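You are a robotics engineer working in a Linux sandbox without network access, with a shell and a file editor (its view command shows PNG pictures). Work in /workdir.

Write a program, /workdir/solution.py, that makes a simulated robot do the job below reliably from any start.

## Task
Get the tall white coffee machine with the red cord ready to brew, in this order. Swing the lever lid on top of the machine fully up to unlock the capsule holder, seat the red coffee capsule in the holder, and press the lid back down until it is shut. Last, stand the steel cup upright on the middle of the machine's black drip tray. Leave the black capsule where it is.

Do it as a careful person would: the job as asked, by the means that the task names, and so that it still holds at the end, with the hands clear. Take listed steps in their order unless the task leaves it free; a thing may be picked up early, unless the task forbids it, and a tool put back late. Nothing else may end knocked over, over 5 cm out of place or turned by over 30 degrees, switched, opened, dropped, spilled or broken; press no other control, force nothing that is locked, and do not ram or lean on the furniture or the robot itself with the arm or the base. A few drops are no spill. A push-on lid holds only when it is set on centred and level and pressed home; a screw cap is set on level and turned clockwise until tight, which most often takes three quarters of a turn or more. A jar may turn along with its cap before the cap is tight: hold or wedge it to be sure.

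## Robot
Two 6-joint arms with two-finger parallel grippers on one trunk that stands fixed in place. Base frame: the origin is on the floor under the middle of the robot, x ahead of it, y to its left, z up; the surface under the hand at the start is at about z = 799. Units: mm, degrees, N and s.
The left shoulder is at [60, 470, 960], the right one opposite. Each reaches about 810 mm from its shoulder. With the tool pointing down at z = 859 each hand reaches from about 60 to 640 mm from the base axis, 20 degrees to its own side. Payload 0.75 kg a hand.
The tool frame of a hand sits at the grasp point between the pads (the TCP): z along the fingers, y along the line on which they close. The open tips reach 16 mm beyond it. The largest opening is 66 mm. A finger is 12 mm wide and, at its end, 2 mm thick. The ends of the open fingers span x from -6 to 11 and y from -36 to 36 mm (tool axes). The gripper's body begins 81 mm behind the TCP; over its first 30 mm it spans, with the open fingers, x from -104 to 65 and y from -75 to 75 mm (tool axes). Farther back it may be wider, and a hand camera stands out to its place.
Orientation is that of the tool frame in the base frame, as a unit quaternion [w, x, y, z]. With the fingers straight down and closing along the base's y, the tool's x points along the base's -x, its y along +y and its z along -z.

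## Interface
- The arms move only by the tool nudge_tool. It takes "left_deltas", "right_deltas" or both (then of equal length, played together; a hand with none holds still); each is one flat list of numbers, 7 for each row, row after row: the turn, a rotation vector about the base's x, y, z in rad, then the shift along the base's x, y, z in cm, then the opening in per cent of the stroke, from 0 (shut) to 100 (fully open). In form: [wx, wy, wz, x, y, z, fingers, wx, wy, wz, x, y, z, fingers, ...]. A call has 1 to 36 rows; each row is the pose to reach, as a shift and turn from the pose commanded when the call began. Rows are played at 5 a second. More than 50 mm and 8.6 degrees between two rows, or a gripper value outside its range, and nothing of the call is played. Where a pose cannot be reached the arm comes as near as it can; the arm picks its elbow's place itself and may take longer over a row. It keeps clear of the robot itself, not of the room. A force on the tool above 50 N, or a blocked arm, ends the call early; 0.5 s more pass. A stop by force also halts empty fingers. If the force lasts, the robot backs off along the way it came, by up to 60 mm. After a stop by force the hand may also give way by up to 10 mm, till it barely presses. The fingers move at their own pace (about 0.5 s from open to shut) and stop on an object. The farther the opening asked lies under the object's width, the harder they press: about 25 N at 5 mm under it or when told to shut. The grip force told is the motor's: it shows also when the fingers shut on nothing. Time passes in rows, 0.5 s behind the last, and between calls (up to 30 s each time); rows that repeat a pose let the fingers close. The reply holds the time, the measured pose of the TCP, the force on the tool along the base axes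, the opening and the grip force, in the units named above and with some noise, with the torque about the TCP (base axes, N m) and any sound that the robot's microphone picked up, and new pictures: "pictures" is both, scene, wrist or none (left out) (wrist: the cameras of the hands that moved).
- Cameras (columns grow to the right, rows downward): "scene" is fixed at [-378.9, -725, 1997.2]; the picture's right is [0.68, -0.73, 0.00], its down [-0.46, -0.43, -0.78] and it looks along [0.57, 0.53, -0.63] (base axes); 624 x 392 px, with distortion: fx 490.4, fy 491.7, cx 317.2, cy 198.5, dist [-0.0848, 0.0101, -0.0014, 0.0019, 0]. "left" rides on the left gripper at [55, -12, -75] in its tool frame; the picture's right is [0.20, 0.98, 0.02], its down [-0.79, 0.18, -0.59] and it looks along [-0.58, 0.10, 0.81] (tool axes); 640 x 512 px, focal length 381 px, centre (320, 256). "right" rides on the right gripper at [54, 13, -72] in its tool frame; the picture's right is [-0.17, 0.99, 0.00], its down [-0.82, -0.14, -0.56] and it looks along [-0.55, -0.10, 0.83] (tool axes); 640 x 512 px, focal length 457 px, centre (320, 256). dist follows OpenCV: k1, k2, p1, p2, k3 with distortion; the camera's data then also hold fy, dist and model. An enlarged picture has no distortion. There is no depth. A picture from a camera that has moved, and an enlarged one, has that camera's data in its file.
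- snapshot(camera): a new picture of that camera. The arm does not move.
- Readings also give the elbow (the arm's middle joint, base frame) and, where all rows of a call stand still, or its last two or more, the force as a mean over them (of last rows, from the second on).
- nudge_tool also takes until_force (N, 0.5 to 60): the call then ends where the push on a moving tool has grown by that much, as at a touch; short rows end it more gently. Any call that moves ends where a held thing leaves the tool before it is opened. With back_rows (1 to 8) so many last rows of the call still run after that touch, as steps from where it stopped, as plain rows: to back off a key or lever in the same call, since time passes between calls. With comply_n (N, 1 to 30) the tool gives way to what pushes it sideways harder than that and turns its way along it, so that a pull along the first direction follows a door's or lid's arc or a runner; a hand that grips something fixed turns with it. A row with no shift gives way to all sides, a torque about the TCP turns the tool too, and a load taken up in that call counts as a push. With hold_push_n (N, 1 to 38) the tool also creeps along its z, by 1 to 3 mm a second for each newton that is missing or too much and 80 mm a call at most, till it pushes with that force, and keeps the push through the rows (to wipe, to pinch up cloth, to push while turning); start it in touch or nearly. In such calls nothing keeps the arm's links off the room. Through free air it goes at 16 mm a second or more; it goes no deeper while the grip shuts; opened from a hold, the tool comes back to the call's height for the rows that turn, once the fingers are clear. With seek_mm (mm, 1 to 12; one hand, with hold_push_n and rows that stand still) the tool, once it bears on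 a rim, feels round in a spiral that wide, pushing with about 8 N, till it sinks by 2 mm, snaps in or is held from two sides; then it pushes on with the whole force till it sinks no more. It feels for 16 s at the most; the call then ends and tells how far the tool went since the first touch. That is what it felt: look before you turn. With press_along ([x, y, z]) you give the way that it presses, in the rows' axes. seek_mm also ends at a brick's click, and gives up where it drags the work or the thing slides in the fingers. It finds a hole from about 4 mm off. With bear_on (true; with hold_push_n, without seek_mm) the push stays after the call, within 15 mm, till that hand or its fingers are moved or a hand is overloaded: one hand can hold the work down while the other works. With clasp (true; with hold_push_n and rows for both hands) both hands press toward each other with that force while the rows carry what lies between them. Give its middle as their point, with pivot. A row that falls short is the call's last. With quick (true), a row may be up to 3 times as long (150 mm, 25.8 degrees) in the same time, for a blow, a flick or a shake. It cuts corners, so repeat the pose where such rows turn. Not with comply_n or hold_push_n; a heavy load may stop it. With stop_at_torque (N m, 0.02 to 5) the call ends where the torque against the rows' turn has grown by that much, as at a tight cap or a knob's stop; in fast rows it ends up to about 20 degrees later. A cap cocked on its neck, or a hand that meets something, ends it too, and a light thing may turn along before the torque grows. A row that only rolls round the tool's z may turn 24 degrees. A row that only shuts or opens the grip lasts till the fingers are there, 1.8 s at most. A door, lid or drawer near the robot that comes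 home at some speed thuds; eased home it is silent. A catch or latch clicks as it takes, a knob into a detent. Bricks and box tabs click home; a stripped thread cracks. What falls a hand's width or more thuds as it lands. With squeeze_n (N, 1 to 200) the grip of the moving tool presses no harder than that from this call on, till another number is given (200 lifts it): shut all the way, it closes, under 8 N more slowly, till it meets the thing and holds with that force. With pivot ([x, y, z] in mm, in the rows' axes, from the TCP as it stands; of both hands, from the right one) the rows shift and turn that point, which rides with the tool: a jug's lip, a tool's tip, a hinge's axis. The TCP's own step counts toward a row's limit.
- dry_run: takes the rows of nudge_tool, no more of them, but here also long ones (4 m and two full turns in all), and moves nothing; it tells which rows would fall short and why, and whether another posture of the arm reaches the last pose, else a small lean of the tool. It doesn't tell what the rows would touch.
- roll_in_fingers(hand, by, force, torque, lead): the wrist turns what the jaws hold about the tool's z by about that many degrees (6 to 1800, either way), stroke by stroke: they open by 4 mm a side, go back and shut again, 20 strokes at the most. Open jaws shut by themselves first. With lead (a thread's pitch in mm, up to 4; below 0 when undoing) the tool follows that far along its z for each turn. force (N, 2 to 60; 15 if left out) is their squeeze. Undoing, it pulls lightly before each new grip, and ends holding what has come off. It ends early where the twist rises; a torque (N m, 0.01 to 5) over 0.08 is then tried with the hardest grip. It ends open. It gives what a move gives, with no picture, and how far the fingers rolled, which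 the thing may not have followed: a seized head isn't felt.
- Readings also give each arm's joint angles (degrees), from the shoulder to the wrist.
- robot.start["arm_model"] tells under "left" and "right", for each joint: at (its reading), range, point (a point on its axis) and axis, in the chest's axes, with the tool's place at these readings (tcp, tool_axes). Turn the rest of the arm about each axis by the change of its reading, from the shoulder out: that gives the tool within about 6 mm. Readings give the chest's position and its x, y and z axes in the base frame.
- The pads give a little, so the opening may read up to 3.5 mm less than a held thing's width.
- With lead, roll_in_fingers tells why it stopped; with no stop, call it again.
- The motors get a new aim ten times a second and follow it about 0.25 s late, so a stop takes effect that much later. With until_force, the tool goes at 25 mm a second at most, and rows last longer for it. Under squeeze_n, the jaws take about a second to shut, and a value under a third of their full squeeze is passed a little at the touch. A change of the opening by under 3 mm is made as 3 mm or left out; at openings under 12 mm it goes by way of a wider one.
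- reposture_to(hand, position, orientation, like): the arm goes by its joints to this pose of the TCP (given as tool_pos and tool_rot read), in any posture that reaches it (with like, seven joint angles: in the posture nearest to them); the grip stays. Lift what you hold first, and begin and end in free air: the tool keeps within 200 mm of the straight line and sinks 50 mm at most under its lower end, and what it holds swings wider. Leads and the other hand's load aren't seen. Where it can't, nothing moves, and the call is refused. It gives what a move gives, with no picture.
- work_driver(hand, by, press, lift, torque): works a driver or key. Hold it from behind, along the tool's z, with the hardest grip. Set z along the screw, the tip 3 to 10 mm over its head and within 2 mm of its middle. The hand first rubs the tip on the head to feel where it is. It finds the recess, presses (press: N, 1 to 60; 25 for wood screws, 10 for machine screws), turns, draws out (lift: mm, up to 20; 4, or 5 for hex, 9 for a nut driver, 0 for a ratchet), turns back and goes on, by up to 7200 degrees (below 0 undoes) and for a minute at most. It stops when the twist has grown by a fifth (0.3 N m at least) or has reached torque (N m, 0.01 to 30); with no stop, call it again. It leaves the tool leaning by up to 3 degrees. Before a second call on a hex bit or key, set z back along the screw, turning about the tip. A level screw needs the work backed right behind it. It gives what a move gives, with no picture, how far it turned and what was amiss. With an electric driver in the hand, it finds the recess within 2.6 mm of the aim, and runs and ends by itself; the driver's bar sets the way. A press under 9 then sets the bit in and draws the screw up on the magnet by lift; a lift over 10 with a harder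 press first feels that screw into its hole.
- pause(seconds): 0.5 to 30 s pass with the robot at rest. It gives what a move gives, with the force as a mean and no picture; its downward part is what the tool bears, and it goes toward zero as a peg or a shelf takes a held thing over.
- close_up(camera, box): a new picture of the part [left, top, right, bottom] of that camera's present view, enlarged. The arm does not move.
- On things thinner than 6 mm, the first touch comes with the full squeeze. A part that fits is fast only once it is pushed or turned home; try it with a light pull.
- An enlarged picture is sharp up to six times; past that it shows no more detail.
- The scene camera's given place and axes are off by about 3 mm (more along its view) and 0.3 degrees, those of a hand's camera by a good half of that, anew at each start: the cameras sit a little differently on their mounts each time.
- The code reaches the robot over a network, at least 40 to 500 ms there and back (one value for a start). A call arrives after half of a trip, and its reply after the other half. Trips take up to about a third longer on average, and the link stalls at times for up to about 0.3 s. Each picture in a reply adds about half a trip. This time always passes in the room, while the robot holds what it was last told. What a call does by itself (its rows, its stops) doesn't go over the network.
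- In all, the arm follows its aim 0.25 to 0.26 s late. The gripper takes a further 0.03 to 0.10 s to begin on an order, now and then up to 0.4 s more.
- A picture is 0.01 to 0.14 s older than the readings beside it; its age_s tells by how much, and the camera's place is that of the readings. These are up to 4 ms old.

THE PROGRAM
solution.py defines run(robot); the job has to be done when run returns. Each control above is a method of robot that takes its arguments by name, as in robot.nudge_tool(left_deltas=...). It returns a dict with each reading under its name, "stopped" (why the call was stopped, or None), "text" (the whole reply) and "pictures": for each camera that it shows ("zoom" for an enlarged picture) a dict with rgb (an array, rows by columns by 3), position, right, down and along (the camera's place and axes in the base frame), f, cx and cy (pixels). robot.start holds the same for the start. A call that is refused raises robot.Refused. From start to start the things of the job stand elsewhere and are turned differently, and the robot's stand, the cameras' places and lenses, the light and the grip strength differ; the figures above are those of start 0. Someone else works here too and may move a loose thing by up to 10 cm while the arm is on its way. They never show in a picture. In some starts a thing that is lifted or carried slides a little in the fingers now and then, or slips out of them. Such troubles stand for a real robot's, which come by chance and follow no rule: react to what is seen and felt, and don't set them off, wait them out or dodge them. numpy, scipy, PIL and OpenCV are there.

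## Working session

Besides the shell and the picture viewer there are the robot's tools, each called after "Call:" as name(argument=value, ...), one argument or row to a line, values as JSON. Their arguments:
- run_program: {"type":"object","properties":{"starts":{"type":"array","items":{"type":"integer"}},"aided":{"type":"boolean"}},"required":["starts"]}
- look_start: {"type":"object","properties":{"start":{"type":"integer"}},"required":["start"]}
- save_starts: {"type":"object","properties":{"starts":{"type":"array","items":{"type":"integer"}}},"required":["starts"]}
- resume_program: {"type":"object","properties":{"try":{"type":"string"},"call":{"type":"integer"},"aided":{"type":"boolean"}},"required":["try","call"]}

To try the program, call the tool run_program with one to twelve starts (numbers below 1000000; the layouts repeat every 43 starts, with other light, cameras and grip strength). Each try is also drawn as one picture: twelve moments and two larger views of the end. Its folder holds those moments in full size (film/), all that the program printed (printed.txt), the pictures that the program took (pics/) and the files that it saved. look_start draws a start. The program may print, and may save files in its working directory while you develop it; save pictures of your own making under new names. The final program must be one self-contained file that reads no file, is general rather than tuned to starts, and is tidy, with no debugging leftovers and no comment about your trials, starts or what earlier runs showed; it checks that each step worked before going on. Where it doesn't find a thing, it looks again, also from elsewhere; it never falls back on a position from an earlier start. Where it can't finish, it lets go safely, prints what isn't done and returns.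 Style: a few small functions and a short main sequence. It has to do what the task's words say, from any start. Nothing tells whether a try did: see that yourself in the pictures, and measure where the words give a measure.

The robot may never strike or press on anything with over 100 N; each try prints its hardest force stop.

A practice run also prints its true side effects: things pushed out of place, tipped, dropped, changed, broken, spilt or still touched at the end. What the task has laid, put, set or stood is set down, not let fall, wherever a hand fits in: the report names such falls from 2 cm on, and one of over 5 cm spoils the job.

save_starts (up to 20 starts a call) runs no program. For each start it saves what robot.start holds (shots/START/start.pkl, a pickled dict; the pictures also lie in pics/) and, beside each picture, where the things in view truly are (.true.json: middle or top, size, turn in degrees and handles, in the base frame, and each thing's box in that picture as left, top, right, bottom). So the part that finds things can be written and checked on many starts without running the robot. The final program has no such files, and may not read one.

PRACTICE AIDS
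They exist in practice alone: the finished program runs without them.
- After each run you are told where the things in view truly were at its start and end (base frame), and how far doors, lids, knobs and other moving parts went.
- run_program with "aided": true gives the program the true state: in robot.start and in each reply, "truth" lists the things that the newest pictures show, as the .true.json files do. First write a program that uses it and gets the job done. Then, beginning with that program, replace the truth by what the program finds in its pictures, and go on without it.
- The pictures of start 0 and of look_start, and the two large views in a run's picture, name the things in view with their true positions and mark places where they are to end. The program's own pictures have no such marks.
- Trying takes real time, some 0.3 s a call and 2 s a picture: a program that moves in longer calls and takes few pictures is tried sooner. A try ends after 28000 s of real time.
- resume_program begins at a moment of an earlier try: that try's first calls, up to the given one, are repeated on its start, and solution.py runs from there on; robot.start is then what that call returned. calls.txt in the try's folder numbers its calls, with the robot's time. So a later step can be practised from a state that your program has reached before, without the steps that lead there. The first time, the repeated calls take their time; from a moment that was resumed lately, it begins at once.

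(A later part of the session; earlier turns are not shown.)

```bash
cd /workdir && ls && wc -l src/* dev/*.py && cat build.sh lg && cat src/5_job.py
```

```text
build.sh
dev
lg
pics
runs
shots
solution.py
src
start0
   120 src/1_base.py
   211 src/2_arm.py
   251 src/3_vision.py
   234 src/4_things.py
   396 src/5_job.py
    51 src/6_main.py
    82 dev/ba.py
    19 dev/carry.py
    22 dev/e2.py
    21 dev/e3.py
    12 dev/e4.py
    14 dev/e5.py
     8 dev/e6.py
    21 dev/e7.py
    16 dev/e8.py
    14 dev/e9.py
     7 dev/ed.py
    15 dev/fr.py
    22 dev/fr2.py
    13 dev/g.py
    45 dev/hooks.py
    24 dev/kin.py
    20 dev/kp.py
    57 dev/lib0.py
     4 dev/mf.py
    14 dev/mont.py
    18 dev/off.py
    12 dev/pe.py
    19 dev/pe2.py
    23 dev/rect.py
    16 dev/t1.py
    15 dev/t10.py
     5 dev/t11.py
     7 dev/t2.py
    20 dev/t3.py
    16 dev/t4.py
    23 dev/t5.py
    29 dev/t6.py
    29 dev/t7.py
    36 dev/t8.py
    32 dev/t9.py
    15 dev/tab.py
     1 dev/two.py
    40 dev/vis0.py
  2069 total
#!/bin/bash
# build.sh [final | extra files]
cd /workdir
if [ "$1" = final ]; then cat src/[1-9]_*.py | grep -v '#D$' > solution.py; else cat src/[1-9]_*.py "$@" dev/hooks.py > solution.py; fi
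python3 -m py_compile solution.py && rm -rf __pycache__
#!/bin/bash
# lg START [from-regex] [-m]: newest log of a start
d=$(ls -d /workdir/runs/*_start$1 | tail -1); echo == $d
if [ "$3" = -m ]; then sed -n "/${2:-.}/,\$p" $d/log.txt; else sed -n "/${2:-.}/,\$p" $d/log.txt | grep -v -e ' mv ' -e travel -e fingers\ [0-9] ; fi


# ---------------------------------------------------------------- the machine and its lid

def sight_machine(work, view, parts):
    """Corrects the right arm's readings by the machine in its picture. Gives the camera's correction."""
    guesses = [about(view.eye, turn(view.axes[2], roll)) @ work.machine for roll in (0, -7, 7)]
    seen, share = best_match((fit_machine(view, guess, parts, 75, (12, 12, 12, 3, 3, 3)) for guess in guesses), 0.88)
    note('  sight', share)  #D
    keep('sight', vw(view), work.machine, len(parts))  #D
    if share < 0.7:
        work.surveyed = False
        raise Trouble('the machine does not show where it was expected')
    points, _ = contour(view, seen, parts)
    doubt = np.repeat((0.5, 50 / np.linalg.norm(points.std(0))), 3)
    return work.right.correct(work.machine @ np.linalg.inv(seen), points.mean(0), doubt)


def view_from(work, target, heading, dip, span, parts, *in_the_way):
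    """A picture of this point of the machine, taken with the open right hand and matched to these parts."""
    arm = work.right
    arm.opening = STROKE
    work.reach(arm, work.machine @ arm.vantage(target, heading, dip, span))
    view = arm.look()
    return view.moved(sight_machine(work, view.behind(*in_the_way), parts))


def view_front(work):
    return view_from(work, (-105, 0, 215), 0, 45, 300, BODY_PARTS)


def view_top(work):
    return view_from(work, (-20, 0, 372), 0, 10, 220, OPEN_PARTS, CAPSULE_PARTS[0][0] + SEAT)


def askew(work, point):
    """A heading for a nearly level hand at this point of the machine that keeps the wrist bent."""
    bearing = work.right.bearing(apply(work.machine, point)) - heading_of(work.machine[:, 0])
    return bearing - np.copysign(23, bearing)


def survey(work):
    """Finds the machine and the loose things, and learns the right arm's error from two postures."""
    work.park(work.left)
    first_look = work.machine is None
    work.find_machine()
    note(tru('capsule coffee machine'))  #D
    if first_look:
        for thing in work.things:
            thing.pose = work.spot(thing)
    view_front(work)
    view_from(work, (-95, 0, 160), askew(work, TRAY), 12, 260, BODY_PARTS)
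    work.surveyed = True


def lid_angle(work, view):
    """The lid's angle, told by where its copper tab shows."""
    level = np.log((view.channel(Z) + 15) / (view.channel(X) + 15))

    def contrast(angle):
        points, normals = contour(view, work.lid_pose(angle), TAB_PARTS)
        steps = sample(level, view.pixels(points) + 3 * normals) - sample(level, view.pixels(points) - 3 * normals)
        return np.nan_to_num(steps).clip(-0.4, 0.4).sum() / (len(points) + 8)

    angle = max(np.arange(-4, LID_OPEN + 6, 0.5), key=contrast)
    note('lid angle', angle, contrast(angle), tru('capsule lid'))  #D
    if contrast(angle) < 0.1:
        raise Trouble("the lid's tab was not found")
    return np.clip(angle, 0, LID_OPEN)


def read_lid(work):
    """Measures the lid's angle: from the front if it is low, else from the top."""
    viewpoints = (view_front, view_top) if work.lid < 50 else (view_top, view_front)
    try:
        work.lid = lid_angle(work, viewpoints[0](work))
    except Trouble:
        work.lid = lid_angle(work, viewpoints[1](work))
    return work.lid


def under_tab(work, angle):
    """The hand pose whose shut fingertips bear the tab from below."""
    part = np.clip(angle / LID_OPEN, 0, 1)
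    heading = heading_of(work.machine[:, 0]) + (1 - part ** 2) * askew(work, HOLDER)
    return tool(apply(work.lid_pose(angle), (-106 - 16 * part, 0, 343.5)), heading, 7) @ shift(1, 0, -16)


def round_tab(work, angle):
    """The hand pose that pinches the tab's sides."""
    pinch = apply(work.lid_pose(angle), (-116, 0, 346))
    return tool(pinch, heading_of(work.machine[:, 0]), 52 - 0.42 * angle) @ shift(-4, 0, -6)


def sight_tab(work, angle, pose):
    """Brings the open hand up to this pose, and corrects its readings by the tab just ahead."""
    arm, lid = work.right, work.lid_pose(angle)
    work.reach(arm, pose @ shift(-75 * Z))
    arm.line(pose @ shift(-40 * Z))
    view, tab = arm.look(), TAB.mean(0)
    if apply(np.linalg.inv(lid), view.eye)[2] < tab[2]:
        view = view.behind(apply(lid, SKIRT))
    image = view.channel((-0.8, 0, 1)) + 180
    guess = shift(apply(align(view, image, lid, TAB_PARTS, 60), tab) - apply(lid, tab)) @ lid
    seen, share = fit(view, image, guess, TAB_PARTS, (6, 6, 6, 0.5, 0.5, 0.5))
    if share < 0.5:
        raise Trouble("the lid's tab does not show where it was expected")
    arm.correct(lid @ np.linalg.inv(seen), apply(seen, tab), (1.5, 1.5, 1, 99, 99, 99))


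def push_lid_up(work, start, end):
    arm = work.right
    sight_tab(work, start, under_tab(work, start - 7))
    arm.fingers(0)
    arm.settle(under_tab(work, start - 7), speed=40, within=3)
    work.lid = LID_OPEN
    arm.line(*[under_tab(work, angle) for angle in np.linspace(start - 6, end, 30)], speed=45, touching=True)
    arm.line(shift(8 * Z) @ under_tab(work, end) @ shift(-70 * Z))


def pull_lid_down(work, start):
    arm = work.right
    sight_tab(work, start, round_tab(work, start))
    arm.settle(round_tab(work, start), speed=40, within=2.5)
    arm.fingers(0)
    if not 26 < arm.gap < 41:
        raise Trouble("the fingers missed the lid's tab")
    arm.line(*[round_tab(work, angle) for angle in np.linspace(start, 3, 30)], touching=True)
    arm.relax()
    arm.fingers(STROKE)
    arm.line(arm.pose @ shift(-50 * Z))


def press_lid_home(work):
    """Presses on the tab, harder and harder, till the catch clicks."""
    arm, press = work.right, work.machine @ tool((-110, 0, 348), 0, 60) @ shift(-9, 0, -16)
    arm.opening, work.lid = 0, 3
    work.reach(arm, shift(45 * Z) @ press)
    for depth in range(18, 49, 6):
        arm.line(shift(-depth * Z) @ press, speed=30, touching=True)
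        if 'click' in arm.heard:
            break
    arm.line(shift(30 * Z) @ press, speed=40)


def open_lid(work):
    if read_lid(work) < LID_OPEN - 4:
        push_lid_up(work, work.lid, LID_OPEN + 3)
        if read_lid(work) < LID_OPEN - 4:
            raise Trouble('the lid is not fully up')


def shut_lid(work):
    if read_lid(work) > 12:
        pull_lid_down(work, work.lid)
    press_lid_home(work)
    if read_lid(work) > 1.6:
        raise Trouble('the lid is not shut')


# ---------------------------------------------------------------- fetching things

FAR_HOVER, NEAR_HOVER = shift(30, 0, -130), shift(6, 0, -50)


def best_grip(work, thing, place, arm, pitches):
    """The grip on a thing at this place that is easiest to reach, after its merit (over 0 will do)."""
    options = []
    for pitch, veer in product(pitches, (0, 15, -15, 30, -30, 45, -45, 60, -60, 80, -80)):
        for grip in thing.grips(pitch):
            grip = turn(Z, arm.bearing(place) + veer) @ grip
            poses = [shift(place) @ grip @ hover for hover in (np.eye(4), shift(-25 * Z), NEAR_HOVER, FAR_HOVER)]
            ease = min(arm.ease(pose) for pose in poses + [shift(25 * Z) @ poses[0]])
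            room = min(work.hand_room(arm, pose, thing.opening, thing) for pose in poses) if ease > -9 else 0
            options.append((min(ease + 2, room - 4, 12) - abs(veer) / 25 - abs(pitch - pitches[0]) / 25, grip))
    return max(options, key=lambda option: option[0])


def inspect(work, arm, thing):
    """Measures a thing on the counter with the hand's camera. Gives how far off it was thought to be."""
    view = arm.look()
    keep('inspect', thing.name, vw(view), thing.pose, thing.radius, work.machine)  #D
    seen = thing.measure(view, thing.pose, 4)
    note('inspect', thing.name, thing.pose[:3, 3], seen is not None and (seen[:3, 3].round(1), round(tilt_of(seen), 1)), tru(thing.name))  #D
    if seen is None or tilt_of(seen) > 12 or abs(seen[2, 3] - work.machine[2, 3] - thing.height) > 30:
        thing.pose = None
        raise Trouble(f'the {thing.name} does not stand where it was expected')
    level = shift(seen[:2, 3], work.machine[2, 3] + thing.height) @ turn(np.degrees(np.cross(seen[:3, 2], Z)))
    levelling = arm.correct(level @ shift(-seen[:3, 3]), seen[:3, 3], (999, 999, thing.height_doubt, 1.5, 1.5, 99))
    before, thing.pose = thing.pose, shift((levelling @ seen)[:3, 3])
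    view = view.moved(levelling)
    for guess in work.spare.candidates(view, work.machine)[:2]:
        spare = work.spare.measure(view, guess, 0.5)
        if spare is not None and abs(spare[2, 3] - guess[2, 3]) < 15:
            work.spare.pose = spare
            note('spare', spare[:3, 3])  #D
    return distance(before, thing.pose)


def check_hold(arm):
    """Makes sure that the held thing is still in the fingers and notes how it sits. Gives the picture."""
    thing, view = arm.held, arm.look()
    keep('hold', thing.name, arm.side, vw(view), arm.pose, arm.held_at, arm.gap, thing.radius)  #D
    seen = thing.measure(view, arm.pose @ arm.held_at, 6)
    if not thing.held_gaps[0] < arm.gap < thing.held_gaps[1]:
        arm.held, thing.pose = None, None
        raise Trouble(f'the {thing.name} is not in the fingers')
    note('hold', arm.gap, arm.held_at[:3, 3], seen is not None and ((np.linalg.inv(arm.pose) @ seen)[:3, 3].round(1), np.degrees(np.cross(arm.held_at[:3, 2], (np.linalg.inv(arm.pose) @ seen)[:3, 2])).round(1)), tru(thing.name))  #D
    if seen is not None and distance(seen, arm.pose @ arm.held_at) < 20 and 'cup' not in thing.name:
        arm.held_at = np.linalg.inv(arm.pose) @ seen
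    return view.behind(apply(arm.pose @ arm.held_at, thing.body()))


def pick_up(work, arm, thing, pitches):
    arm.opening = thing.opening
    for _ in range(4):
        merit, grip = best_grip(work, thing, thing.pose[:3, 3], arm, pitches)
        note('PICK', arm.side, thing.name, merit, heading_of(grip[:, 2]) - arm.bearing(thing.pose[:3, 3]), tilt_of(grip) - 90)  #D
        work.reach(arm, thing.pose @ grip @ FAR_HOVER)
        if inspect(work, arm, thing) < 25:
            arm.settle(thing.pose @ grip @ NEAR_HOVER, speed=90, within=4)
            if inspect(work, arm, thing) < 12:
                break
    else:
        raise Trouble(f'the {thing.name} does not keep its place')
    arm.line(thing.pose @ grip @ shift(-30 * Z))
    arm.settle(thing.pose @ grip, speed=40, within=2)
    arm.fingers(0, thing.squeeze)
    arm.held, arm.held_at = thing, np.linalg.inv(arm.pose) @ thing.pose
    arm.line(shift(18 * Z) @ arm.pose, speed=40)
    check_hold(arm)


def let_go(arm):
    """Opens the fingers round a thing that stands, at first no wider than the holder, and draws them clear."""
    thing, arm.held = arm.held, None
    thing.pose = shift((arm.pose @ arm.held_at)[:3, 3])
    note('release', tru(thing.name))  #D
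    arm.fingers(42)
    arm.line(shift(11 * Z) @ arm.pose, speed=25)
    arm.fingers(thing.opening)
    arm.line(shift(4 * Z) @ arm.pose @ shift(-55 * Z), speed=50)
    note('released', tru(thing.name))  #D


def put_down(work, arm, place, heading):
    """Stands the held thing on the counter, with its top at about this place."""
    work.reach(arm, arm.carrying(place + 30 * Z, heading))
    check_hold(arm)
    arm.lower(arm.carrying(place, heading), 10)
    let_go(arm)


def handover_spot(work, arm):
    """A bare spot to which this hand can bring its load for the right hand, and its heading there."""
    thing, options = arm.held, []
    veer = heading_of(arm.pose[:, 1]) - 90 - arm.bearing(arm.pose[:3, 3])
    for along, across in product(range(-190, 0, 30), range(190, 640, 30)):
        place = np.append(apply(work.machine, (along, across, 0))[:2], thing.pose[2, 3])
        free = work.room(apply(shift(place), thing.body()), thing)
        spans = [np.linalg.norm(place - a.shoulder) for a in (arm, work.right)]
        options.append((min(free, 90) - max(abs(span - 560) for span in spans) / 3, place))
    judged = []
    for appeal, place in sorted(options, key=lambda option: -option[0])[:12]:
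        poses = {heading: arm.carrying(place + 5 * Z, heading)
                 for heading in arm.bearing(place) + np.array([veer, 0, 30, -30])}
        merits = {heading: min(arm.ease(pose), work.hand_room(arm, pose, thing.opening, thing) - 4, 10)
                  for heading, pose in poses.items()}
        heading = max(merits, key=merits.get)
        merit = min(merits[heading], best_grip(work, thing, place, work.right, thing.pitches[-1:])[0])
        judged.append((merit + appeal / 15, place, heading))
    note('handover', *max(judged, key=lambda option: option[0]))  #D
    return max(judged, key=lambda option: option[0])[1:]


def find(work, thing):
    """Looks for a thing with the scene camera, moving the arms out of the way if it doesn't show."""
    for across in (None, 550, 300, 750, 50):
        if across is not None:
            work.uncover(apply(work.machine, (-130, across, 30)))
        thing.pose = work.spot(thing)
        if thing.pose is not None:
            return
    raise Trouble(f'the {thing.name} was not found')


def fetch(work, thing):
    """Gets a thing into the right hand. Where that hand can't grip it well, it is first brought nearer."""
    if thing.pose is None:
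        find(work, thing)
    place = thing.pose[:3, 3]
    direct = best_grip(work, thing, place, work.right, thing.pitches[-1:])[0]
    if direct < 4:
        merits = {arm: best_grip(work, thing, place, arm, thing.pitches)[0] for arm in (work.right, work.left)}
        arm = max(merits, key=merits.get)
        note('FETCH', direct, *merits.values())  #D
        if merits[arm] > direct + 1:
            if arm is work.left:
                work.park(work.right)
            pick_up(work, arm, thing, thing.pitches)
            put_down(work, arm, *handover_spot(work, arm))
            work.park(work.left)
    pick_up(work, work.right, thing, thing.pitches[-1:])


# ---------------------------------------------------------------- the capsule and the cup

def capsule_in_holder(work):
    """Whether the red capsule stands upright on the holder's floor."""
    capsule, seat = work.capsule, work.machine @ shift(SEAT)
    view = view_from(work, SEAT, 0, 35, 180, OPEN_PARTS, apply(seat, capsule.body()))
    view = view.behind(apply(work.machine, slab(HOLDER + (-26, 0, 6), (4, 29, 7))))
    keep('seated', vw(view), seat)  #D
    seen = capsule.measure(view, seat, 5)
    note('seated', seen is not None and ((np.linalg.inv(seat) @ seen)[:3, 3].round(1), round(tilt_of(seen))), tru(capsule.name), tru('capsule holder'))  #D
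    return seen is not None and distance(seen, seat) < 13 and seen[2, 3] < seat[2, 3] + 5 and tilt_of(seen) < 10


def seat_capsule(work):
    arm, capsule, heading = work.right, work.capsule, heading_of(work.machine[:, 0])
    if capsule.pose is None and capsule_in_holder(work):
        return
    fetch(work, capsule)
    work.reach(arm, arm.carrying(apply(work.machine, SEAT + (-65, -45, 55)), heading))
    sight_machine(work, check_hold(arm), OPEN_PARTS)
    seated = arm.carrying(apply(work.machine, SEAT), heading)
    arm.settle(shift(24 * Z) @ seated)
    note('above', tru(capsule.name), tru('capsule holder'))  #D
    arm.lower(seated, 8)
    note('SEAT', tru(capsule.name), tru('capsule holder'))  #D
    let_go(arm)
    capsule.pose = None
    if not capsule_in_holder(work):
        raise Trouble('the capsule does not sit in the holder')


def cup_on_tray(work):
    """How far the cup's foot stands off the tray's middle; None if the cup is not upright on the tray."""
    cup, middle = work.cup, apply(work.machine, TRAY)
    guess = shift(middle + cup.height * Z - 15 * work.machine[:3, 0])
    view = view_from(work, (-95, 0, 165), 0, 36, 250, BODY_PARTS, apply(guess, cup.body() * (1.4, 1.4, 1)))
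    keep('tray', vw(view), guess, cup.radius, work.machine)  #D
    seen = cup.measure(view, guess, 2)
    if seen is None or tilt_of(seen) > 8 or abs(seen[2, 3] - guess[2, 3]) > 15:
        return None
    note('cup on tray', apply(np.linalg.inv(work.machine), seen[:3, 3]) - TRAY, tilt_of(seen), tru(cup.name), tru('coffee machine drip tray'))  #D
    return (seen[:3, 3] - middle) * (1, 1, 0)


def bring_cup(work, way_in):
    """Stands the cup on the tray's front, leaning it back if the hand would not clear the machine's head."""
    arm, cup = work.right, work.cup
    fetch(work, cup)
    cup.height = np.clip(cup.pose[2, 3] - work.machine[2, 3], 72, 90)
    upright = arm.carrying(apply(way_in, (-37, 0, cup.height)), heading_of(way_in[:, 0]))
    for lean in range(13):
        placed = about(apply(way_in, -60 * X), turn(way_in[:3, 1], -lean)) @ upright
        if work.hand_room(arm, placed, cup.opening, cup) > 7:
            break
    work.reach(arm, shift(30 * Z - 60 * way_in[:3, 0]) @ placed)
    check_hold(arm)
    arm.line(shift(24 * Z) @ placed)
    arm.lower(placed, 12)
    note('STAND', lean, tru(cup.name), tru('coffee machine drip tray'))  #D
    let_go(arm)
    cup.pose = None


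def slide_cup(work, way_in, start, end):
    """Pushes the cup along the tray, low down, between the two fingertips."""
    arm = work.right
    arm.opening = 36
    contact = 20 * Z - np.sqrt((work.cup.radius - 1) ** 2 - (arm.opening / 2) ** 2) * X
    push = way_in @ tool(contact, 0, 30) @ shift(-16 * Z)
    work.reach(arm, shift(start) @ push @ shift(-45 * Z))
    arm.line(shift(start - 12 * way_in[:3, 0]) @ push)
    arm.line(shift(start) @ push, shift(end) @ push, speed=20)
    arm.line(shift(end) @ push @ shift(-70 * Z))


def stand_cup(work):
    """The machine's head leaves the hand no room over the tray's middle, so the cup is slid the last bit."""
    way_in = work.machine @ shift(TRAY) @ turn(Z, askew(work, TRAY))
    off = cup_on_tray(work) if work.cup.pose is None else None
    if off is None:
        bring_cup(work, way_in)
        off = cup_on_tray(work)
    aim, bias = off, np.zeros(3)
    for left_over in (0.45, 0, 0, 0):
        if off is None or np.linalg.norm(off) < 5 or off @ way_in[:3, 0] > -2:
            break
        aim, bias = left_over * off, bias + np.clip(off - aim, -8, 8)
        slide_cup(work, way_in, off - bias, aim - bias)
        off = cup_on_tray(work)
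    if off is None or np.linalg.norm(off) > 15:
        raise Trouble('the cup does not stand on the middle of the tray')
```

```bash
cd /workdir && cat src/6_main.py && cat src/4_things.py && cat dev/two.py
```

```text
# ---------------------------------------------------------------- the job

STEPS = [('swing the lid up', open_lid), ('seat the red capsule', seat_capsule),
         ('press the lid shut', shut_lid), ('stand the cup on the tray', stand_cup)]


def free_hand(work, arm):
    """Stands down what the hand still holds, lets go, backs off and parks it."""
    if arm.held:
        check_hold(arm)
        arm.line(shift(20 * Z) @ arm.pose @ shift(-20 * Z))
        put_down(work, arm, *handover_spot(work, arm))
    if arm.gap > arm.opening + 3:
        arm.fingers(STROKE)
    if work.hand_room(arm, arm.pose, arm.gap) < 15:
        arm.line(arm.pose @ shift(-50 * Z))
    work.park(arm)


def free_hands(work):
    for arm, _ in product((work.left, work.right), range(3)):
        try:
            free_hand(work, arm)
        except (Trouble, work.robot.Refused) as trouble:
            print(f'While freeing the {arm.side} hand: {trouble}')


def attempt(work, name, step, tries=6):
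    """Does a step, looking afresh after each mishap. Tells whether it worked."""
    for _ in range(tries):
        try:
            if not work.surveyed:
                survey(work)
            step(work)
            note('DONE', name)  #D
            return True
        except (Trouble, work.robot.Refused) as trouble:
            print(f'Trying to {name}: {trouble}')
            note('TROUBLE', trouble)  #D
            free_hands(work)
    return False


def run(robot):
    work, to_do = Workplace(robot), list(STEPS)
    while to_do and attempt(work, *to_do[0]):
        to_do.pop(0)
    free_hands(work)
    print('Not done: ' + ', '.join(name for name, _ in to_do) if to_do else 'The machine is ready to brew.')


class Capsule:
    """The red capsule: how it is recognised and held."""
    name = 'red capsule'
    radius, height, height_doubt = 19.5, 27.0, 2
    parts = CAPSULE_PARTS
    opening, squeeze, held_gaps = STROKE, 15, (24, 44)
    pitches = (72, 45, 58)  # the hand's pitch, best first; the last fits into the machine

    def __init__(self):
        self.pose = None

    def candidates(self, view, machine):
        return [shift(place + 9 * Z) for place in red_spots(view, counter_grid(machine, 18), 3)]

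    def shading(self, view):
        """A picture in which it shows dark, and a mask of what has its colour."""
        return view.channel((-0.8, 1, 0)), (view.channel((-0.5, 1, 0)) < -4) & (view.rgb[..., 0] > 40)

    def measure(self, view, guess, tilt):
        """Its pose in this picture near the guess, or None. It may seem to lean by about tilt."""
        (image, mask), middle = self.shading(view), apply(guess, -9 * Z)
        scale = view.focal[0] / view.depth(middle)
        places = [view.eye + view.ray(pixel) * view.depth(middle)
                  for pixel, area in patches(mask) if 400 < area / scale ** 2 < 2600]
        if not places:
            return None
        centred = shift(min(places - middle, key=np.linalg.norm)) @ guess
        starts = [about(apply(pose, -9 * Z), turn(view.axes[0], lean)) @ pose
                  for lean in (0, -2 * tilt, 2 * tilt) for pose in (centred, guess)]
        reaches = tuple(max(3, round(scale * mm)) for mm in (5, 3.5, 2, 1, 0.7))
        spread = (7, 7, 7, tilt, tilt, 0.1)
        pose, share = best_match((fit(view, image, start, self.parts, spread, reaches) for start in starts), 0.9)
        return pose if share > 0.75 else None

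    def grips(self, pitch):
        """Hand poses in its own frame that hold it across the flange."""
        return [tool(np.zeros(3), 0, pitch) @ shift(-2.5, 0, -2)]

    def body(self):
        return np.r_[ring(19.5, 0, 8), ring(13, -27, 8)]


class BlackCapsule(Capsule):
    """The capsule that the hands have to keep clear of."""
    name = 'black capsule'

    def candidates(self, view, machine):
        return [shift(place + 9 * Z) for place in dark_discs(view, counter_grid(machine, 18), 11, 36, 4, 0.4)]

    def shading(self, view):
        image = view.channel((0.8, 0.2, 0))
        return image, image < 0.45 * np.nanmedian(image)


class Cup:
    """The steel cup. It is too wide for the fingers, so they pinch its wall."""
    name = 'steel cup'
    opening, squeeze, held_gaps = 50, 12, (1, 22)
    pitches = (65, 55, 36, 45)
    wall, height_doubt = 2.0, 20

    def __init__(self):
        self.pose = None
        self.radius, self.height = 34.5, 80.0

    @property
    def parts(self):
        return [(ring(self.radius - self.wall, 0), 1, None)]

    def candidates(self, view, machine):
        return [shift(place) for place in dark_discs(view, counter_grid(machine, self.height), 24, 46, 5, 0.1)]

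    def measure(self, view, guess, tilt):
        """Its pose in this picture near the guess, or None. It may seem to lean by about tilt."""
        image = view.grey()
        scale = view.focal[0] / view.depth(guess[:3, 3])
        guess = align(view, image, guess, self.parts, min(32 * scale, 66))
        spread = 3 * (view.depth(guess[:3, 3]) / 8,) + (tilt, tilt, 0.1)
        pose, share = fit(view, image, guess, self.parts, spread, (10, 8, 5, 3))
        return pose if share > 0.65 else None

    def grips(self, pitch):
        """Hand poses in its own frame that pinch the wall to the left or to the right."""
        chord = 22 / np.tan(np.radians(pitch - 15)) + 8
        inner = self.radius - self.wall
        across = (np.sqrt(max(inner ** 2 - chord ** 2 / 4, 200)) + self.radius) / 2
        return [tool((chord / 2 - 8, side * across, -22), 0, pitch) @ shift(-9.5, 0, -16) for side in (1, -1)]

    def body(self):
        return np.concatenate([ring(self.radius, -self.height * k / 2, 12) for k in range(3)])


# ---------------------------------------------------------------- the workplace

# What the hands keep clear of, in the machine's frame: (middle, half sizes, corner radius).
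MACHINE_BLOCKS = [((0, 0, 33), (145, 75, 33), 45), ((75, 0, 130), (85, 50, 130), 15),
                  ((-32, 0, 257), (84, 62, 48), 40), ((-117, 0, 243), (4, 28, 9), 0),
                  ((-78, 0, 204), (8, 8, 10), 8), ((400, 0, 500), (240, 2000, 1000), 0)]
LID_BLOCK = ((-45, 0, 331), (80, 50, 26), 30)
ROBOT_STAND = ((0, 0, 425), (195, 610, 425), 0)
# Points on the gripper's rail, its two cameras and the wrist, in the tool frame.
HAND_BODY = np.array(list(product((-22, 22), (-75, -38, 0, 38, 75), (-76, -106)))
                     + list(product((45, 66), (-22, 22), (-68, -86)))
                     + [(x, y, z) for x, z in ((-103, -92), (-82, -102), (-62, -112), (-110, -122))
                        for y in (-21, 0, 21)]
                     + list(product((-35, 40), (-35, 35), (-140, -200, -240))))


def block_distance(points, middle, half, radius):
    beyond = np.abs(points - middle) - half
    flat = beyond[:, :2] + radius
    sides = np.c_[np.linalg.norm(flat.clip(0), axis=1) + flat.max(1).clip(None, 0) - radius, beyond[:, 2]]
    return (np.linalg.norm(sides.clip(0), axis=1) + sides.max(1).clip(None, 0)).min()


class Workplace:
    """The robot, what it knows of the machine and the loose things, and its ways among them."""

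    def __init__(self, robot):
        self.robot = robot
        self.right, self.left = Arm(robot, 'right'), Arm(robot, 'left')
        self.things = self.capsule, self.cup, self.spare = Capsule(), Cup(), BlackCapsule()
        self.machine, self.lid, self.surveyed = None, 0, False
        self.scene = View(robot.start['pictures']['scene'])

    def lid_pose(self, angle):
        return self.machine @ about(HINGE, turn(Y, angle))

    def overview(self):
        self.scene = View(self.robot.snapshot(camera='scene')['pictures']['scene'])
        return self.scene

    def close_up(self, point, half_size):
        size = np.array(self.scene.rgb.shape[1::-1])
        half = np.clip(half_size * self.scene.focal[0] / self.scene.depth(point), 30, 190) * size / size[1]
        middle = np.clip(self.scene.pixels(point), half, size - half)
        box = np.r_[middle - half, middle + half].astype(int).tolist()
        return View(self.robot.close_up(camera='scene', box=box)['pictures']['zoom'])

    def room(self, points, but=None):
        """How far these points are from the nearest obstacle, leaving out the counter and one thing."""
        gaps = [block_distance(points, *ROBOT_STAND)]
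        gaps += [block_distance(points, arm.shoulder - 50 * Z, (75, 75, 90), 75) for arm in (self.left, self.right)]
        for thing in self.things:
            if thing is not but and thing.pose is not None:
                half = (thing.radius, thing.radius, thing.height / 2)
                gaps.append(block_distance(apply(np.linalg.inv(thing.pose), points), -half[2] * Z, half, half[0]))
        if self.machine is not None:
            local = apply(np.linalg.inv(self.machine), points)
            gaps += [block_distance(local, *block) for block in MACHINE_BLOCKS]
            gaps.append(block_distance(apply(np.linalg.inv(self.lid_pose(self.lid)), points), *LID_BLOCK))
        return min(gaps)

    def hand_room(self, arm, pose, gap, but=None, load=()):
        """How far the hand, with the points of its load, is from the nearest obstacle or the counter."""
        fingers = np.concatenate(arm.finger_solids(gap))
        points = apply(pose, np.vstack([HAND_BODY, fingers, (fingers + np.roll(fingers, -4, 0)) / 2, *load]))
        above = np.inf if self.machine is None else points[:, 2].min() - self.machine[2, 3]
        return min(self.room(points, but), above + 5)

    def travel(self, arm, joints):
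        """Swings the arm to these joints, drawing it in as far as it takes to pass everything."""
        load = [apply(arm.held_at, arm.held.body())] if arm.held else []

        def room(at):
            return self.hand_room(arm, arm.at(at), arm.gap, arm.held, load)

        def shortfall(route):
            stops = [arm.joints] + route
            rooms = np.array([room(at) for a, b in zip(stops, route) for at in np.linspace(a, b, 14)])
            steps = np.arange(len(rooms))
            return (np.minimum(30, np.minimum(rooms[0] + steps, rooms[-1] + steps[::-1]) - 2) - rooms).max()

        routes = [[joints]]
        for shoulder, rise in ((90, 50), (20, 0), (90, 110), (0, 0), (-20, 0), (-20, 110), (-40, 0), (-60, 0)):
            out, back = arm.drawn_in(arm.joints, shoulder, rise), arm.drawn_in(joints, shoulder, rise)
            routes += [[back, joints], [out, joints], [out, back, joints]]
        route = next((r for r in routes if shortfall(r) <= 0), None) or min(routes, key=shortfall)
        note(' travel', arm.side, [k for k, r in enumerate(routes) if r is route], shortfall(route))  #D
        for stop in route:
            if np.abs(stop - arm.joints).max() > 1.5:
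                arm.swing(stop)

    def reach(self, arm, pose):
        if arm.ease(pose) < -8:
            raise Trouble(f'the {arm.side} hand cannot get to {pose[:3, 3].round()}')
        self.travel(arm, arm.solve(pose))

    def park(self, arm, outward=0):
        """Folds the arm back over the robot's stand, turned outward by so many degrees."""
        self.travel(arm, np.array([-arm.sign * outward, -62, 147, 0, 75, 0.0]))

    def uncover(self, point):
        """Parks each arm where it doesn't hide this point from the scene camera."""
        sight = np.linspace(point, self.scene.eye, 60)
        for arm in (self.right, self.left):
            def margin(outward):
                links = apply(shift(arm.shoulder) @ turn(Z, -arm.sign * outward),
                              [(-230, 0, 200), (-80, 0, 210), (60, 0, 220), (190, 0, 170), (130, 0, 60)])
                return min(np.linalg.norm(sight[:, None] - links, axis=2).min(), 190) - abs(outward) / 10
            self.park(arm, max((0, -35, 35, 70, 105), key=margin))

    def find_machine(self):
        """Finds the machine with the scene camera, moving the arms out of its sight if need be."""
        parts = BODY_PARTS if self.lid > 2 else SHUT_PARTS
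        for outward in (-self.right.joints[0], 105, -35, 35):
            self.park(self.right, outward)
            for rough in machine_candidates(self.overview())[:3]:
                view = self.close_up(apply(rough, (-45, 0, 190)), 210)
                guesses = [rough @ about(-60 * X, turn(Z, angle)) for angle in (0, -14, 14)]
                spread = (20, 20, 8, 0.2, 0.2, 8)
                pose, share = best_match((fit_machine(view, guess, parts, 24, spread) for guess in guesses), 0.88)
                note('scene machine', pose[:3, 3], heading_of(pose[:, 0]), share)  #D
                if share > 0.7:
                    self.machine = shift(apply(pose, TRAY)) @ turn(Z, heading_of(pose[:, 0])) @ shift(-TRAY)
                    return
        if self.machine is None:
            raise Trouble('the coffee machine was not found')

    def spot(self, thing):
        """The thing's pose on the counter as the scene camera shows it now, or None."""
        view = self.overview()
        for guess in thing.candidates(view, self.machine):
            pose = thing.measure(self.close_up(guess[:3, 3], 100), guess, 0.2)
            if pose is not None:
                stretch = (guess[2, 3] - view.eye[2]) / (pose[2, 3] - view.eye[2])
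                note('spot', thing.name, view.eye + stretch * (pose[:3, 3] - view.eye), 'stretch%', 100 * stretch)  #D
                if 0.85 < stretch < 1.15:
                    if thing is self.cup:
                        thing.radius = thing.wall + stretch * (thing.radius - thing.wall)
                    return shift(view.eye + stretch * (pose[:3, 3] - view.eye))
        return None
attempt.__defaults__=(3,)
```

```bash
cd /workdir && cat src/1_base.py src/2_arm.py
```

```text
"""Gets the capsule coffee machine ready: lid up, red capsule in, lid down, cup on the tray.

Units are mm and degrees, poses are 4x4 matrices. The scene camera finds things roughly; a hand's
camera then measures them from close by, which cancels the error in that arm's readings.
"""
from copy import copy
from itertools import product

import cv2
import numpy as np
from scipy.ndimage import map_coordinates
from scipy.optimize import least_squares
from scipy.spatial.transform import Rotation

X, Y, Z = np.eye(3)


class Trouble(Exception):
    """A step did not work out; it may be tried again."""


# ---------------------------------------------------------------- geometry

def shift(*offset):
    pose = np.eye(4)
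    pose[:3, 3] = np.hstack(offset)
    return pose


def turn(axis, angle=1):
    pose = np.eye(4)
    pose[:3, :3] = cv2.Rodrigues(np.radians(angle * np.asarray(axis, float)))[0]
    return pose


def about(pivot, motion):
    return shift(pivot) @ motion @ shift(-pivot)


def apply(pose, points):
    return np.asarray(points) @ pose[:3, :3].T + pose[:3, 3]


def rotation_between(start, end):
    return Rotation.from_matrix(end[:3, :3] @ start[:3, :3].T).as_rotvec(degrees=True)


def blend(start, end, part):
    """The pose that lies this part of the way from start to end."""
    swing = about(start[:3, 3], turn(rotation_between(start, end), part))
    return shift(part * (end - start)[:3, 3]) @ swing @ start


def distance(a, b):
    return np.linalg.norm((a - b)[:3, 3])


def heading_of(vector):
    return np.degrees(np.arctan2(vector[1], vector[0]))


def tilt_of(pose):
    return np.degrees(np.arccos(np.clip(pose[2, 2], -1, 1)))


def tool(point, heading, pitch):
    """A hand pose whose fingers point along heading, pitch degrees below level."""
    return shift(point) @ turn(Z, heading) @ turn(Y, 90 + pitch)


def slab(centre, half, radius=0.0, axis=2, steps=4):
    """Corner points of a box whose edges along one axis are rounded."""
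    i, j = [k for k in range(3) if k != axis]
    points = []
    for a, b, c in product((-1, 1), repeat=3):
        for angle in np.linspace(0, np.pi / 2, steps + 1 if radius else 1):
            point = np.zeros(3)
            point[i] = a * (half[i] - radius + radius * np.cos(angle))
            point[j] = b * (half[j] - radius + radius * np.sin(angle))
            point[axis] = c * half[axis]
            points.append(point)
    return np.unique(np.round(points, 3), axis=0) + centre


def ring(radius, height, count=32):
    angles = np.linspace(0, 2 * np.pi, count, endpoint=False)
    return np.c_[radius * np.cos(angles), radius * np.sin(angles), np.full(count, height)]


# ---------------------------------------------------------------- shapes
# The machine's frame: origin on the counter under its middle, x towards its back, z up.
# A part is (corners of a convex solid, +1 if darker than its surroundings, the way it faces).

TRAY = np.array([-77.0, 0, 67])
HOLDER = np.array([-50.0, 0, 305])
SEAT = HOLDER + 27 * Z
HOLDER_RIM = 318
HINGE = np.array([25.0, 0, 335])
LID_OPEN = 100
HEAD = np.r_[slab((-32, 0, 257), (83, 60, 32), 40), slab((-32, 0, 257), (71, 48, 48), 28)]
TAB = np.r_[slab((-110.3, 0, 346.5), (13, 17, 2.8), 2, axis=1, steps=2), slab((-90, 0, 343.7), (0, 17, 0))]
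SKIRT = slab((-50, 0, 315), (38, 40, 9))
STRIPES = [(slab(TRAY + 8.88 * k * X, (2, 35.6, 0)), -1, Z) for k in range(-3, 4)]
BODY_PARTS = [(np.r_[slab((-76, -0.8, 65.4), (63, 65.2, 1.6), 48), slab((-76, 33, 65.4), (63, 31.4, 1.6), 31)], 1, Z),
              (slab((-116.3, 0, 272), (0, 17.7, 6.1)), 1, -X),
              (slab((-13.5, 60.5, 257), (30, 1, 36.3), 17, axis=1), 1, Y),
              (slab((-13.5, -60.5, 257), (30, 1, 36.3), 17, axis=1), 1, -Y)]
TAB_PARTS = [(TAB, 1, None)]
SHUT_PARTS = BODY_PARTS + TAB_PARTS
OPEN_PARTS = BODY_PARTS + [(slab(HOLDER + 6.3 * Z, (29.3, 29.3, 6.3), 1.5, steps=1), 1, None),
                           (slab((27.8, 0, 313.5), (11, 29, 8.5), 1.5, steps=1), 1, None)]

# The capsule's frame: origin in the middle of its flange. The cup's: in the middle of its rim.
CAPSULE_PARTS = [(np.r_[ring(19.5, -1), ring(19.5, 1)], 1, None),
                 (np.r_[ring(14, -25.8), ring(17.4, -1)], 1, None)]

# The finger on the tool's +y side, shut.
FINGER = np.array([(x, y, z) for xs, ys, z in [((-1, 9.5), (0, 2), 16), ((-21, 19), (5, 22), -35),
                                               ((-27, 28), (7, 26), -52), ((-20, 20), (8, 27), -62)]
                   for x in xs for y in ys])


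# ---------------------------------------------------------------- the arms

UPPER_ARM, FOREARM, HAND, ELBOW_KINK, STROKE = 305.85, 300.0, 199.7, 11.23, 66.0
JOINT_RANGE = np.array([(-165, -95, 26, -150, 14, -160), (165, 68, 172, 150, 121, 160)])
ERROR_AT_FIRST = np.array([2, 1, 1, 2.5, 2, 2, 15, 15, 10])
ERROR_DRIFT = np.array([0.05, 0.05, 0.1, 0.2, 0.3, 0.2, 2, 2, 2])


def strain(joints):
    """The degrees by which the arm's weight bends each joint, and by which friction holds it back."""
    wrist = turn(Y, joints[1] + joints[2]) @ turn(Z, joints[3])
    hand = (wrist @ turn(Y, joints[4]))[:3, 2]
    elbow = wrist[0, 2] + 0.22 * hand[0]
    shoulder = np.sin(np.radians(joints[1] + ELBOW_KINK)) + 0.78 * elbow
    _, bend, twist = np.cross(Z, hand) @ wrist[:3, :3]
    return (np.array([0, 1.02 * shoulder, 0.35 * elbow, 0.5 * twist, 0.22 * bend, 0]),
            np.array([0.15, 0.43 + 0.57 * abs(shoulder), 0.5, 0.16, 0.22, 0.18]))


def eased(rows):
    """The parts of a way that are done after each of a few more than so many rows."""
    speeds = np.convolve(np.ones(1 + int(rows)), (1, 3, 3, 1) if rows > 2 else (1,))
    return np.cumsum(speeds) / speeds.sum()


class Arm:
    """One arm. Its readings lie off the truth by an error in each joint and in its base's place.

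    That error is learned from what the hand's camera sees, and all poses here allow for it.
    """

    def __init__(self, robot, side):
        self.robot, self.side = robot, side
        self.sign = 1 if side == 'right' else -1
        self.shoulder = np.add(robot.start['arm_model'][side]['point'][1], robot.start['chest position'])
        self.error, self.variance = np.zeros(9), np.diag(ERROR_AT_FIRST ** 2)
        self.opening = STROKE
        self.held, self.held_at = None, None
        self.drag, self.trim, self.adrift = np.zeros(6), np.zeros(6), 0
        self.read(robot.start)
        self.goal = self.joints
        self.command = self.forward(self.joints - strain(self.joints)[0] / 2)
        picture = robot.start['pictures'][side]
        self.eye = apply(np.linalg.inv(self.reading), picture['position'])
        self.sight = np.asarray(picture['along']) @ self.reading[:3, :3]

    def read(self, reply):
        w, x, y, z = reply[self.side + '_tool_rot']
        self.reading = shift(reply[self.side + '_tool_pos'])
        self.reading[:3, :3] = Rotation.from_quat([x, y, z, w]).as_matrix()
        self.joints = self.inverse(self.reading)
        self.gap, self.heard = reply[self.side + '_finger_gap'], reply.get('heard') or ''

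    def forward(self, joints):
        upper = shift(self.shoulder) @ turn(Z, joints[0]) @ turn(Y, joints[1] + ELBOW_KINK)
        fore = upper @ shift(UPPER_ARM * Z) @ turn(Y, joints[2] - ELBOW_KINK) @ shift(FOREARM * Z)
        return fore @ turn(Z, joints[3]) @ turn(Y, joints[4]) @ turn(Z, joints[5]) @ shift(HAND * Z)

    def inverse(self, reading):
        wrist = apply(reading, -HAND * Z) - self.shoulder
        span = np.linalg.norm(wrist)
        lean, at_shoulder, at_wrist = np.degrees(np.arccos(np.clip(
            [wrist[2] / span, (UPPER_ARM ** 2 + span ** 2 - FOREARM ** 2) / (2 * UPPER_ARM * span),
             (FOREARM ** 2 + span ** 2 - UPPER_ARM ** 2) / (2 * FOREARM * span)], -1, 1)))
        hand = turn(Y, -lean - at_wrist) @ turn(Z, -heading_of(wrist)) @ reading
        return np.array([heading_of(wrist), lean - at_shoulder - ELBOW_KINK, at_shoulder + at_wrist + ELBOW_KINK,
                         heading_of(hand[:, 2]), tilt_of(hand), heading_of((-hand[2, 0], hand[2, 1]))])

    def at(self, joints, change=0):
        """Where the hand truly is at these joint readings."""
        error = self.error + change
        return shift(error[6:]) @ self.forward(joints + error[:6])

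    @property
    def pose(self):
        return self.at(self.joints)

    def correct(self, motion, point, doubt):
        """Learns that what the camera saw round a point truly lies off by this motion (a Kalman filter).

        Doubt is how uncertain its three shifts and three turns are. Gives the motion that was adopted.
        """
        def effect(of):
            return np.r_[apply(of, point) - point, rotation_between(np.eye(4), of)]

        undo = np.linalg.inv(self.pose)
        slopes = np.transpose([100 * effect(self.at(self.joints, step / 100) @ undo) for step in np.eye(9)])
        variance = self.variance + np.diag(ERROR_DRIFT ** 2)
        gain = variance @ slopes.T @ np.linalg.inv(slopes @ variance @ slopes.T + np.diag(np.square(doubt)))
        self.error, self.variance = self.error + gain @ effect(motion), variance - gain @ slopes @ variance
        note('  correct', self.side[0], effect(motion), '->', self.error)  #D
        return self.pose @ undo

    def solve(self, pose):
        return self.inverse(shift(-self.error[6:]) @ pose) - self.error[:6]

    def ease(self, pose):
        """By how many degrees the joints stay inside their range at this pose."""
        joints = self.solve(pose)
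        return min((joints - JOINT_RANGE[0]).min(), (JOINT_RANGE[1] - joints).min())

    def drawn_in(self, joints, shoulder, rise):
        """These joints with the upper arm swung back to that angle and the hand raised."""
        back = max(0, min(joints[1] - shoulder, JOINT_RANGE[1, 2] - joints[2]))
        drawn = self.forward(joints + back * np.array([0, -1, 1, 0, 0, 0]))
        return self.inverse(shift(rise * Z) @ drawn).clip(*JOINT_RANGE)

    def bearing(self, point):
        return heading_of(point - self.shoulder)

    def play(self, commands, **options):
        """Sends commanded poses to the robot."""
        for first in range(0, len(commands), 36):
            batch = commands[first:first + 36]
            rows = [np.r_[np.radians(rotation_between(self.command, pose)), (pose - self.command)[:3, 3] / 10,
                          100 * self.opening / STROKE] for pose in batch]
            reply = self.robot.nudge_tool(**{self.side + '_deltas': np.ravel(rows).tolist()}, **options)
            self.read(reply)
            self.command = batch[-1]
            if reply['stopped']:
                self.goal, self.command, self.drag, self.adrift = self.joints, self.reading, np.zeros(6), 3
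                raise Trouble(f"the {self.side} arm was stopped: {reply['stopped']}")

    def follow(self, path, touching=False):
        """Moves along a path of joint angles, aiming ahead of each joint by its friction."""
        commands = [self.command]
        for joints in path:
            droop, friction = strain(joints)
            self.drag = np.clip(self.drag + (joints - self.goal) / 0.12, -1, 1)
            self.trim = self.trim * np.exp(-np.abs(joints - self.goal) / 15)
            self.goal = joints
            start, end = commands[-1], self.forward(joints + self.drag * (friction + self.trim) - droop)
            rows = 1 + int(max(distance(start, end) / 48, np.linalg.norm(rotation_between(start, end)) / 8.3))
            commands += [blend(start, end, (k + 1) / rows) for k in range(rows)]
        self.play(commands[1:])
        note('  mv', self.side[0], len(commands) - 1, self.pose[:3, 3], 'e', (self.reading - self.forward(self.goal))[:3, 3], 'q', self.joints.round().astype(int), 'F', np.array(DEV['calls'][-1][2][self.side + '_contact_force']).round().astype(int), self.gap)  #D
        if touching:
            return
        if self.adrift:  # after a stop, only the next moves tell which pose the robot counts its rows from
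            self.command = self.reading @ np.linalg.inv(self.forward(self.goal)) @ self.command
            self.adrift -= 1
        else:
            self.trim = np.clip(self.trim + 0.7 * self.drag * (self.goal - self.joints), -friction / 2, 0.4)
        self.goal = self.joints

    def line(self, *poses, speed=60, touching=False):
        """Moves the hand straight through these poses, at speed mm a second, easing in and out."""
        stops = [self.at(self.goal), *poses]
        rows = np.cumsum([0] + [max(distance(a, b) * 5 / speed, np.linalg.norm(rotation_between(a, b)) / 4, 0.01)
                                for a, b in zip(stops, poses)])
        path = []
        for part in np.interp(rows[-1] * eased(rows[-1]), rows, range(len(stops))):
            leg = min(int(part), len(poses) - 1)
            path.append(self.solve(blend(stops[leg], stops[leg + 1], part - leg)))
        return self.follow(path, touching)

    def settle(self, pose, speed=60, within=1.5):
        """Moves straight to a pose through free air, and makes up for what the arm falls short."""
        for _ in range(3):
            self.line(pose, speed=speed)
            if distance(pose, self.pose) < within:
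                break

    def swing(self, joints):
        """Moves smoothly to these joint angles."""
        start, pace = self.goal, 4 if self.held else 7
        rows = np.max(np.abs(joints - start) * (1.5, 1.2, 1, 0.6, 1, 0.6)) / pace
        self.follow([start + (joints - start) * part for part in eased(rows)])

    def relax(self):
        """Stays where it is and stops pressing on what it touches."""
        self.goal, self.drag = self.joints, np.zeros(6)
        self.follow([self.joints])

    def lower(self, pose, doubt):
        """Lowers the hand till its load is borne, which is within doubt of this pose."""
        self.line(shift(doubt * Z) @ pose, speed=40)
        lags = [self.pose[2, 3] - pose[2, 3] - doubt]
        for height in np.arange(doubt - 2.5, -doubt - 7, -2.5):
            self.line(shift(height * Z) @ pose, touching=True)
            lags.append(self.pose[2, 3] - pose[2, 3] - height)
            if lags[-1] > max(min(lags), -1) + 3.5:
                break
        self.relax()
        note('PUT', self.pose[2, 3] - pose[2, 3], np.array(lags))  #D

    def fingers(self, opening, squeeze=200):
        self.opening = opening
        self.play([self.command] * 3, squeeze_n=squeeze)
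        note('  fingers', opening, self.gap)  #D

    def finger_solids(self, gap):
        return [(FINGER + gap / 2 * Y) * (1, side, 1) for side in (1, -1)]

    def vantage(self, target, heading, dip, span):
        """The hand pose at which its camera looks down by dip at the target, span mm away."""
        pose = tool(target, heading, dip + np.degrees(np.arctan2(-self.sight[0], self.sight[2])))
        return pose @ shift(-self.eye - span * self.sight)

    def carrying(self, place, heading):
        """The hand pose with this heading at which the held thing is upright at that place."""
        grip = np.linalg.inv(self.held_at)
        return shift(place) @ turn(Z, heading + 90 - heading_of(grip[:, 1])) @ grip

    def look(self):
        self.read(self.robot.pause(seconds=0.5))
        view = View(self.robot.snapshot(camera=self.side)['pictures'][self.side])
        fingers = [apply(self.pose, solid) for solid in self.finger_solids(self.gap)]
        return view.moved(self.pose @ np.linalg.inv(self.reading)).behind(*fingers)
```

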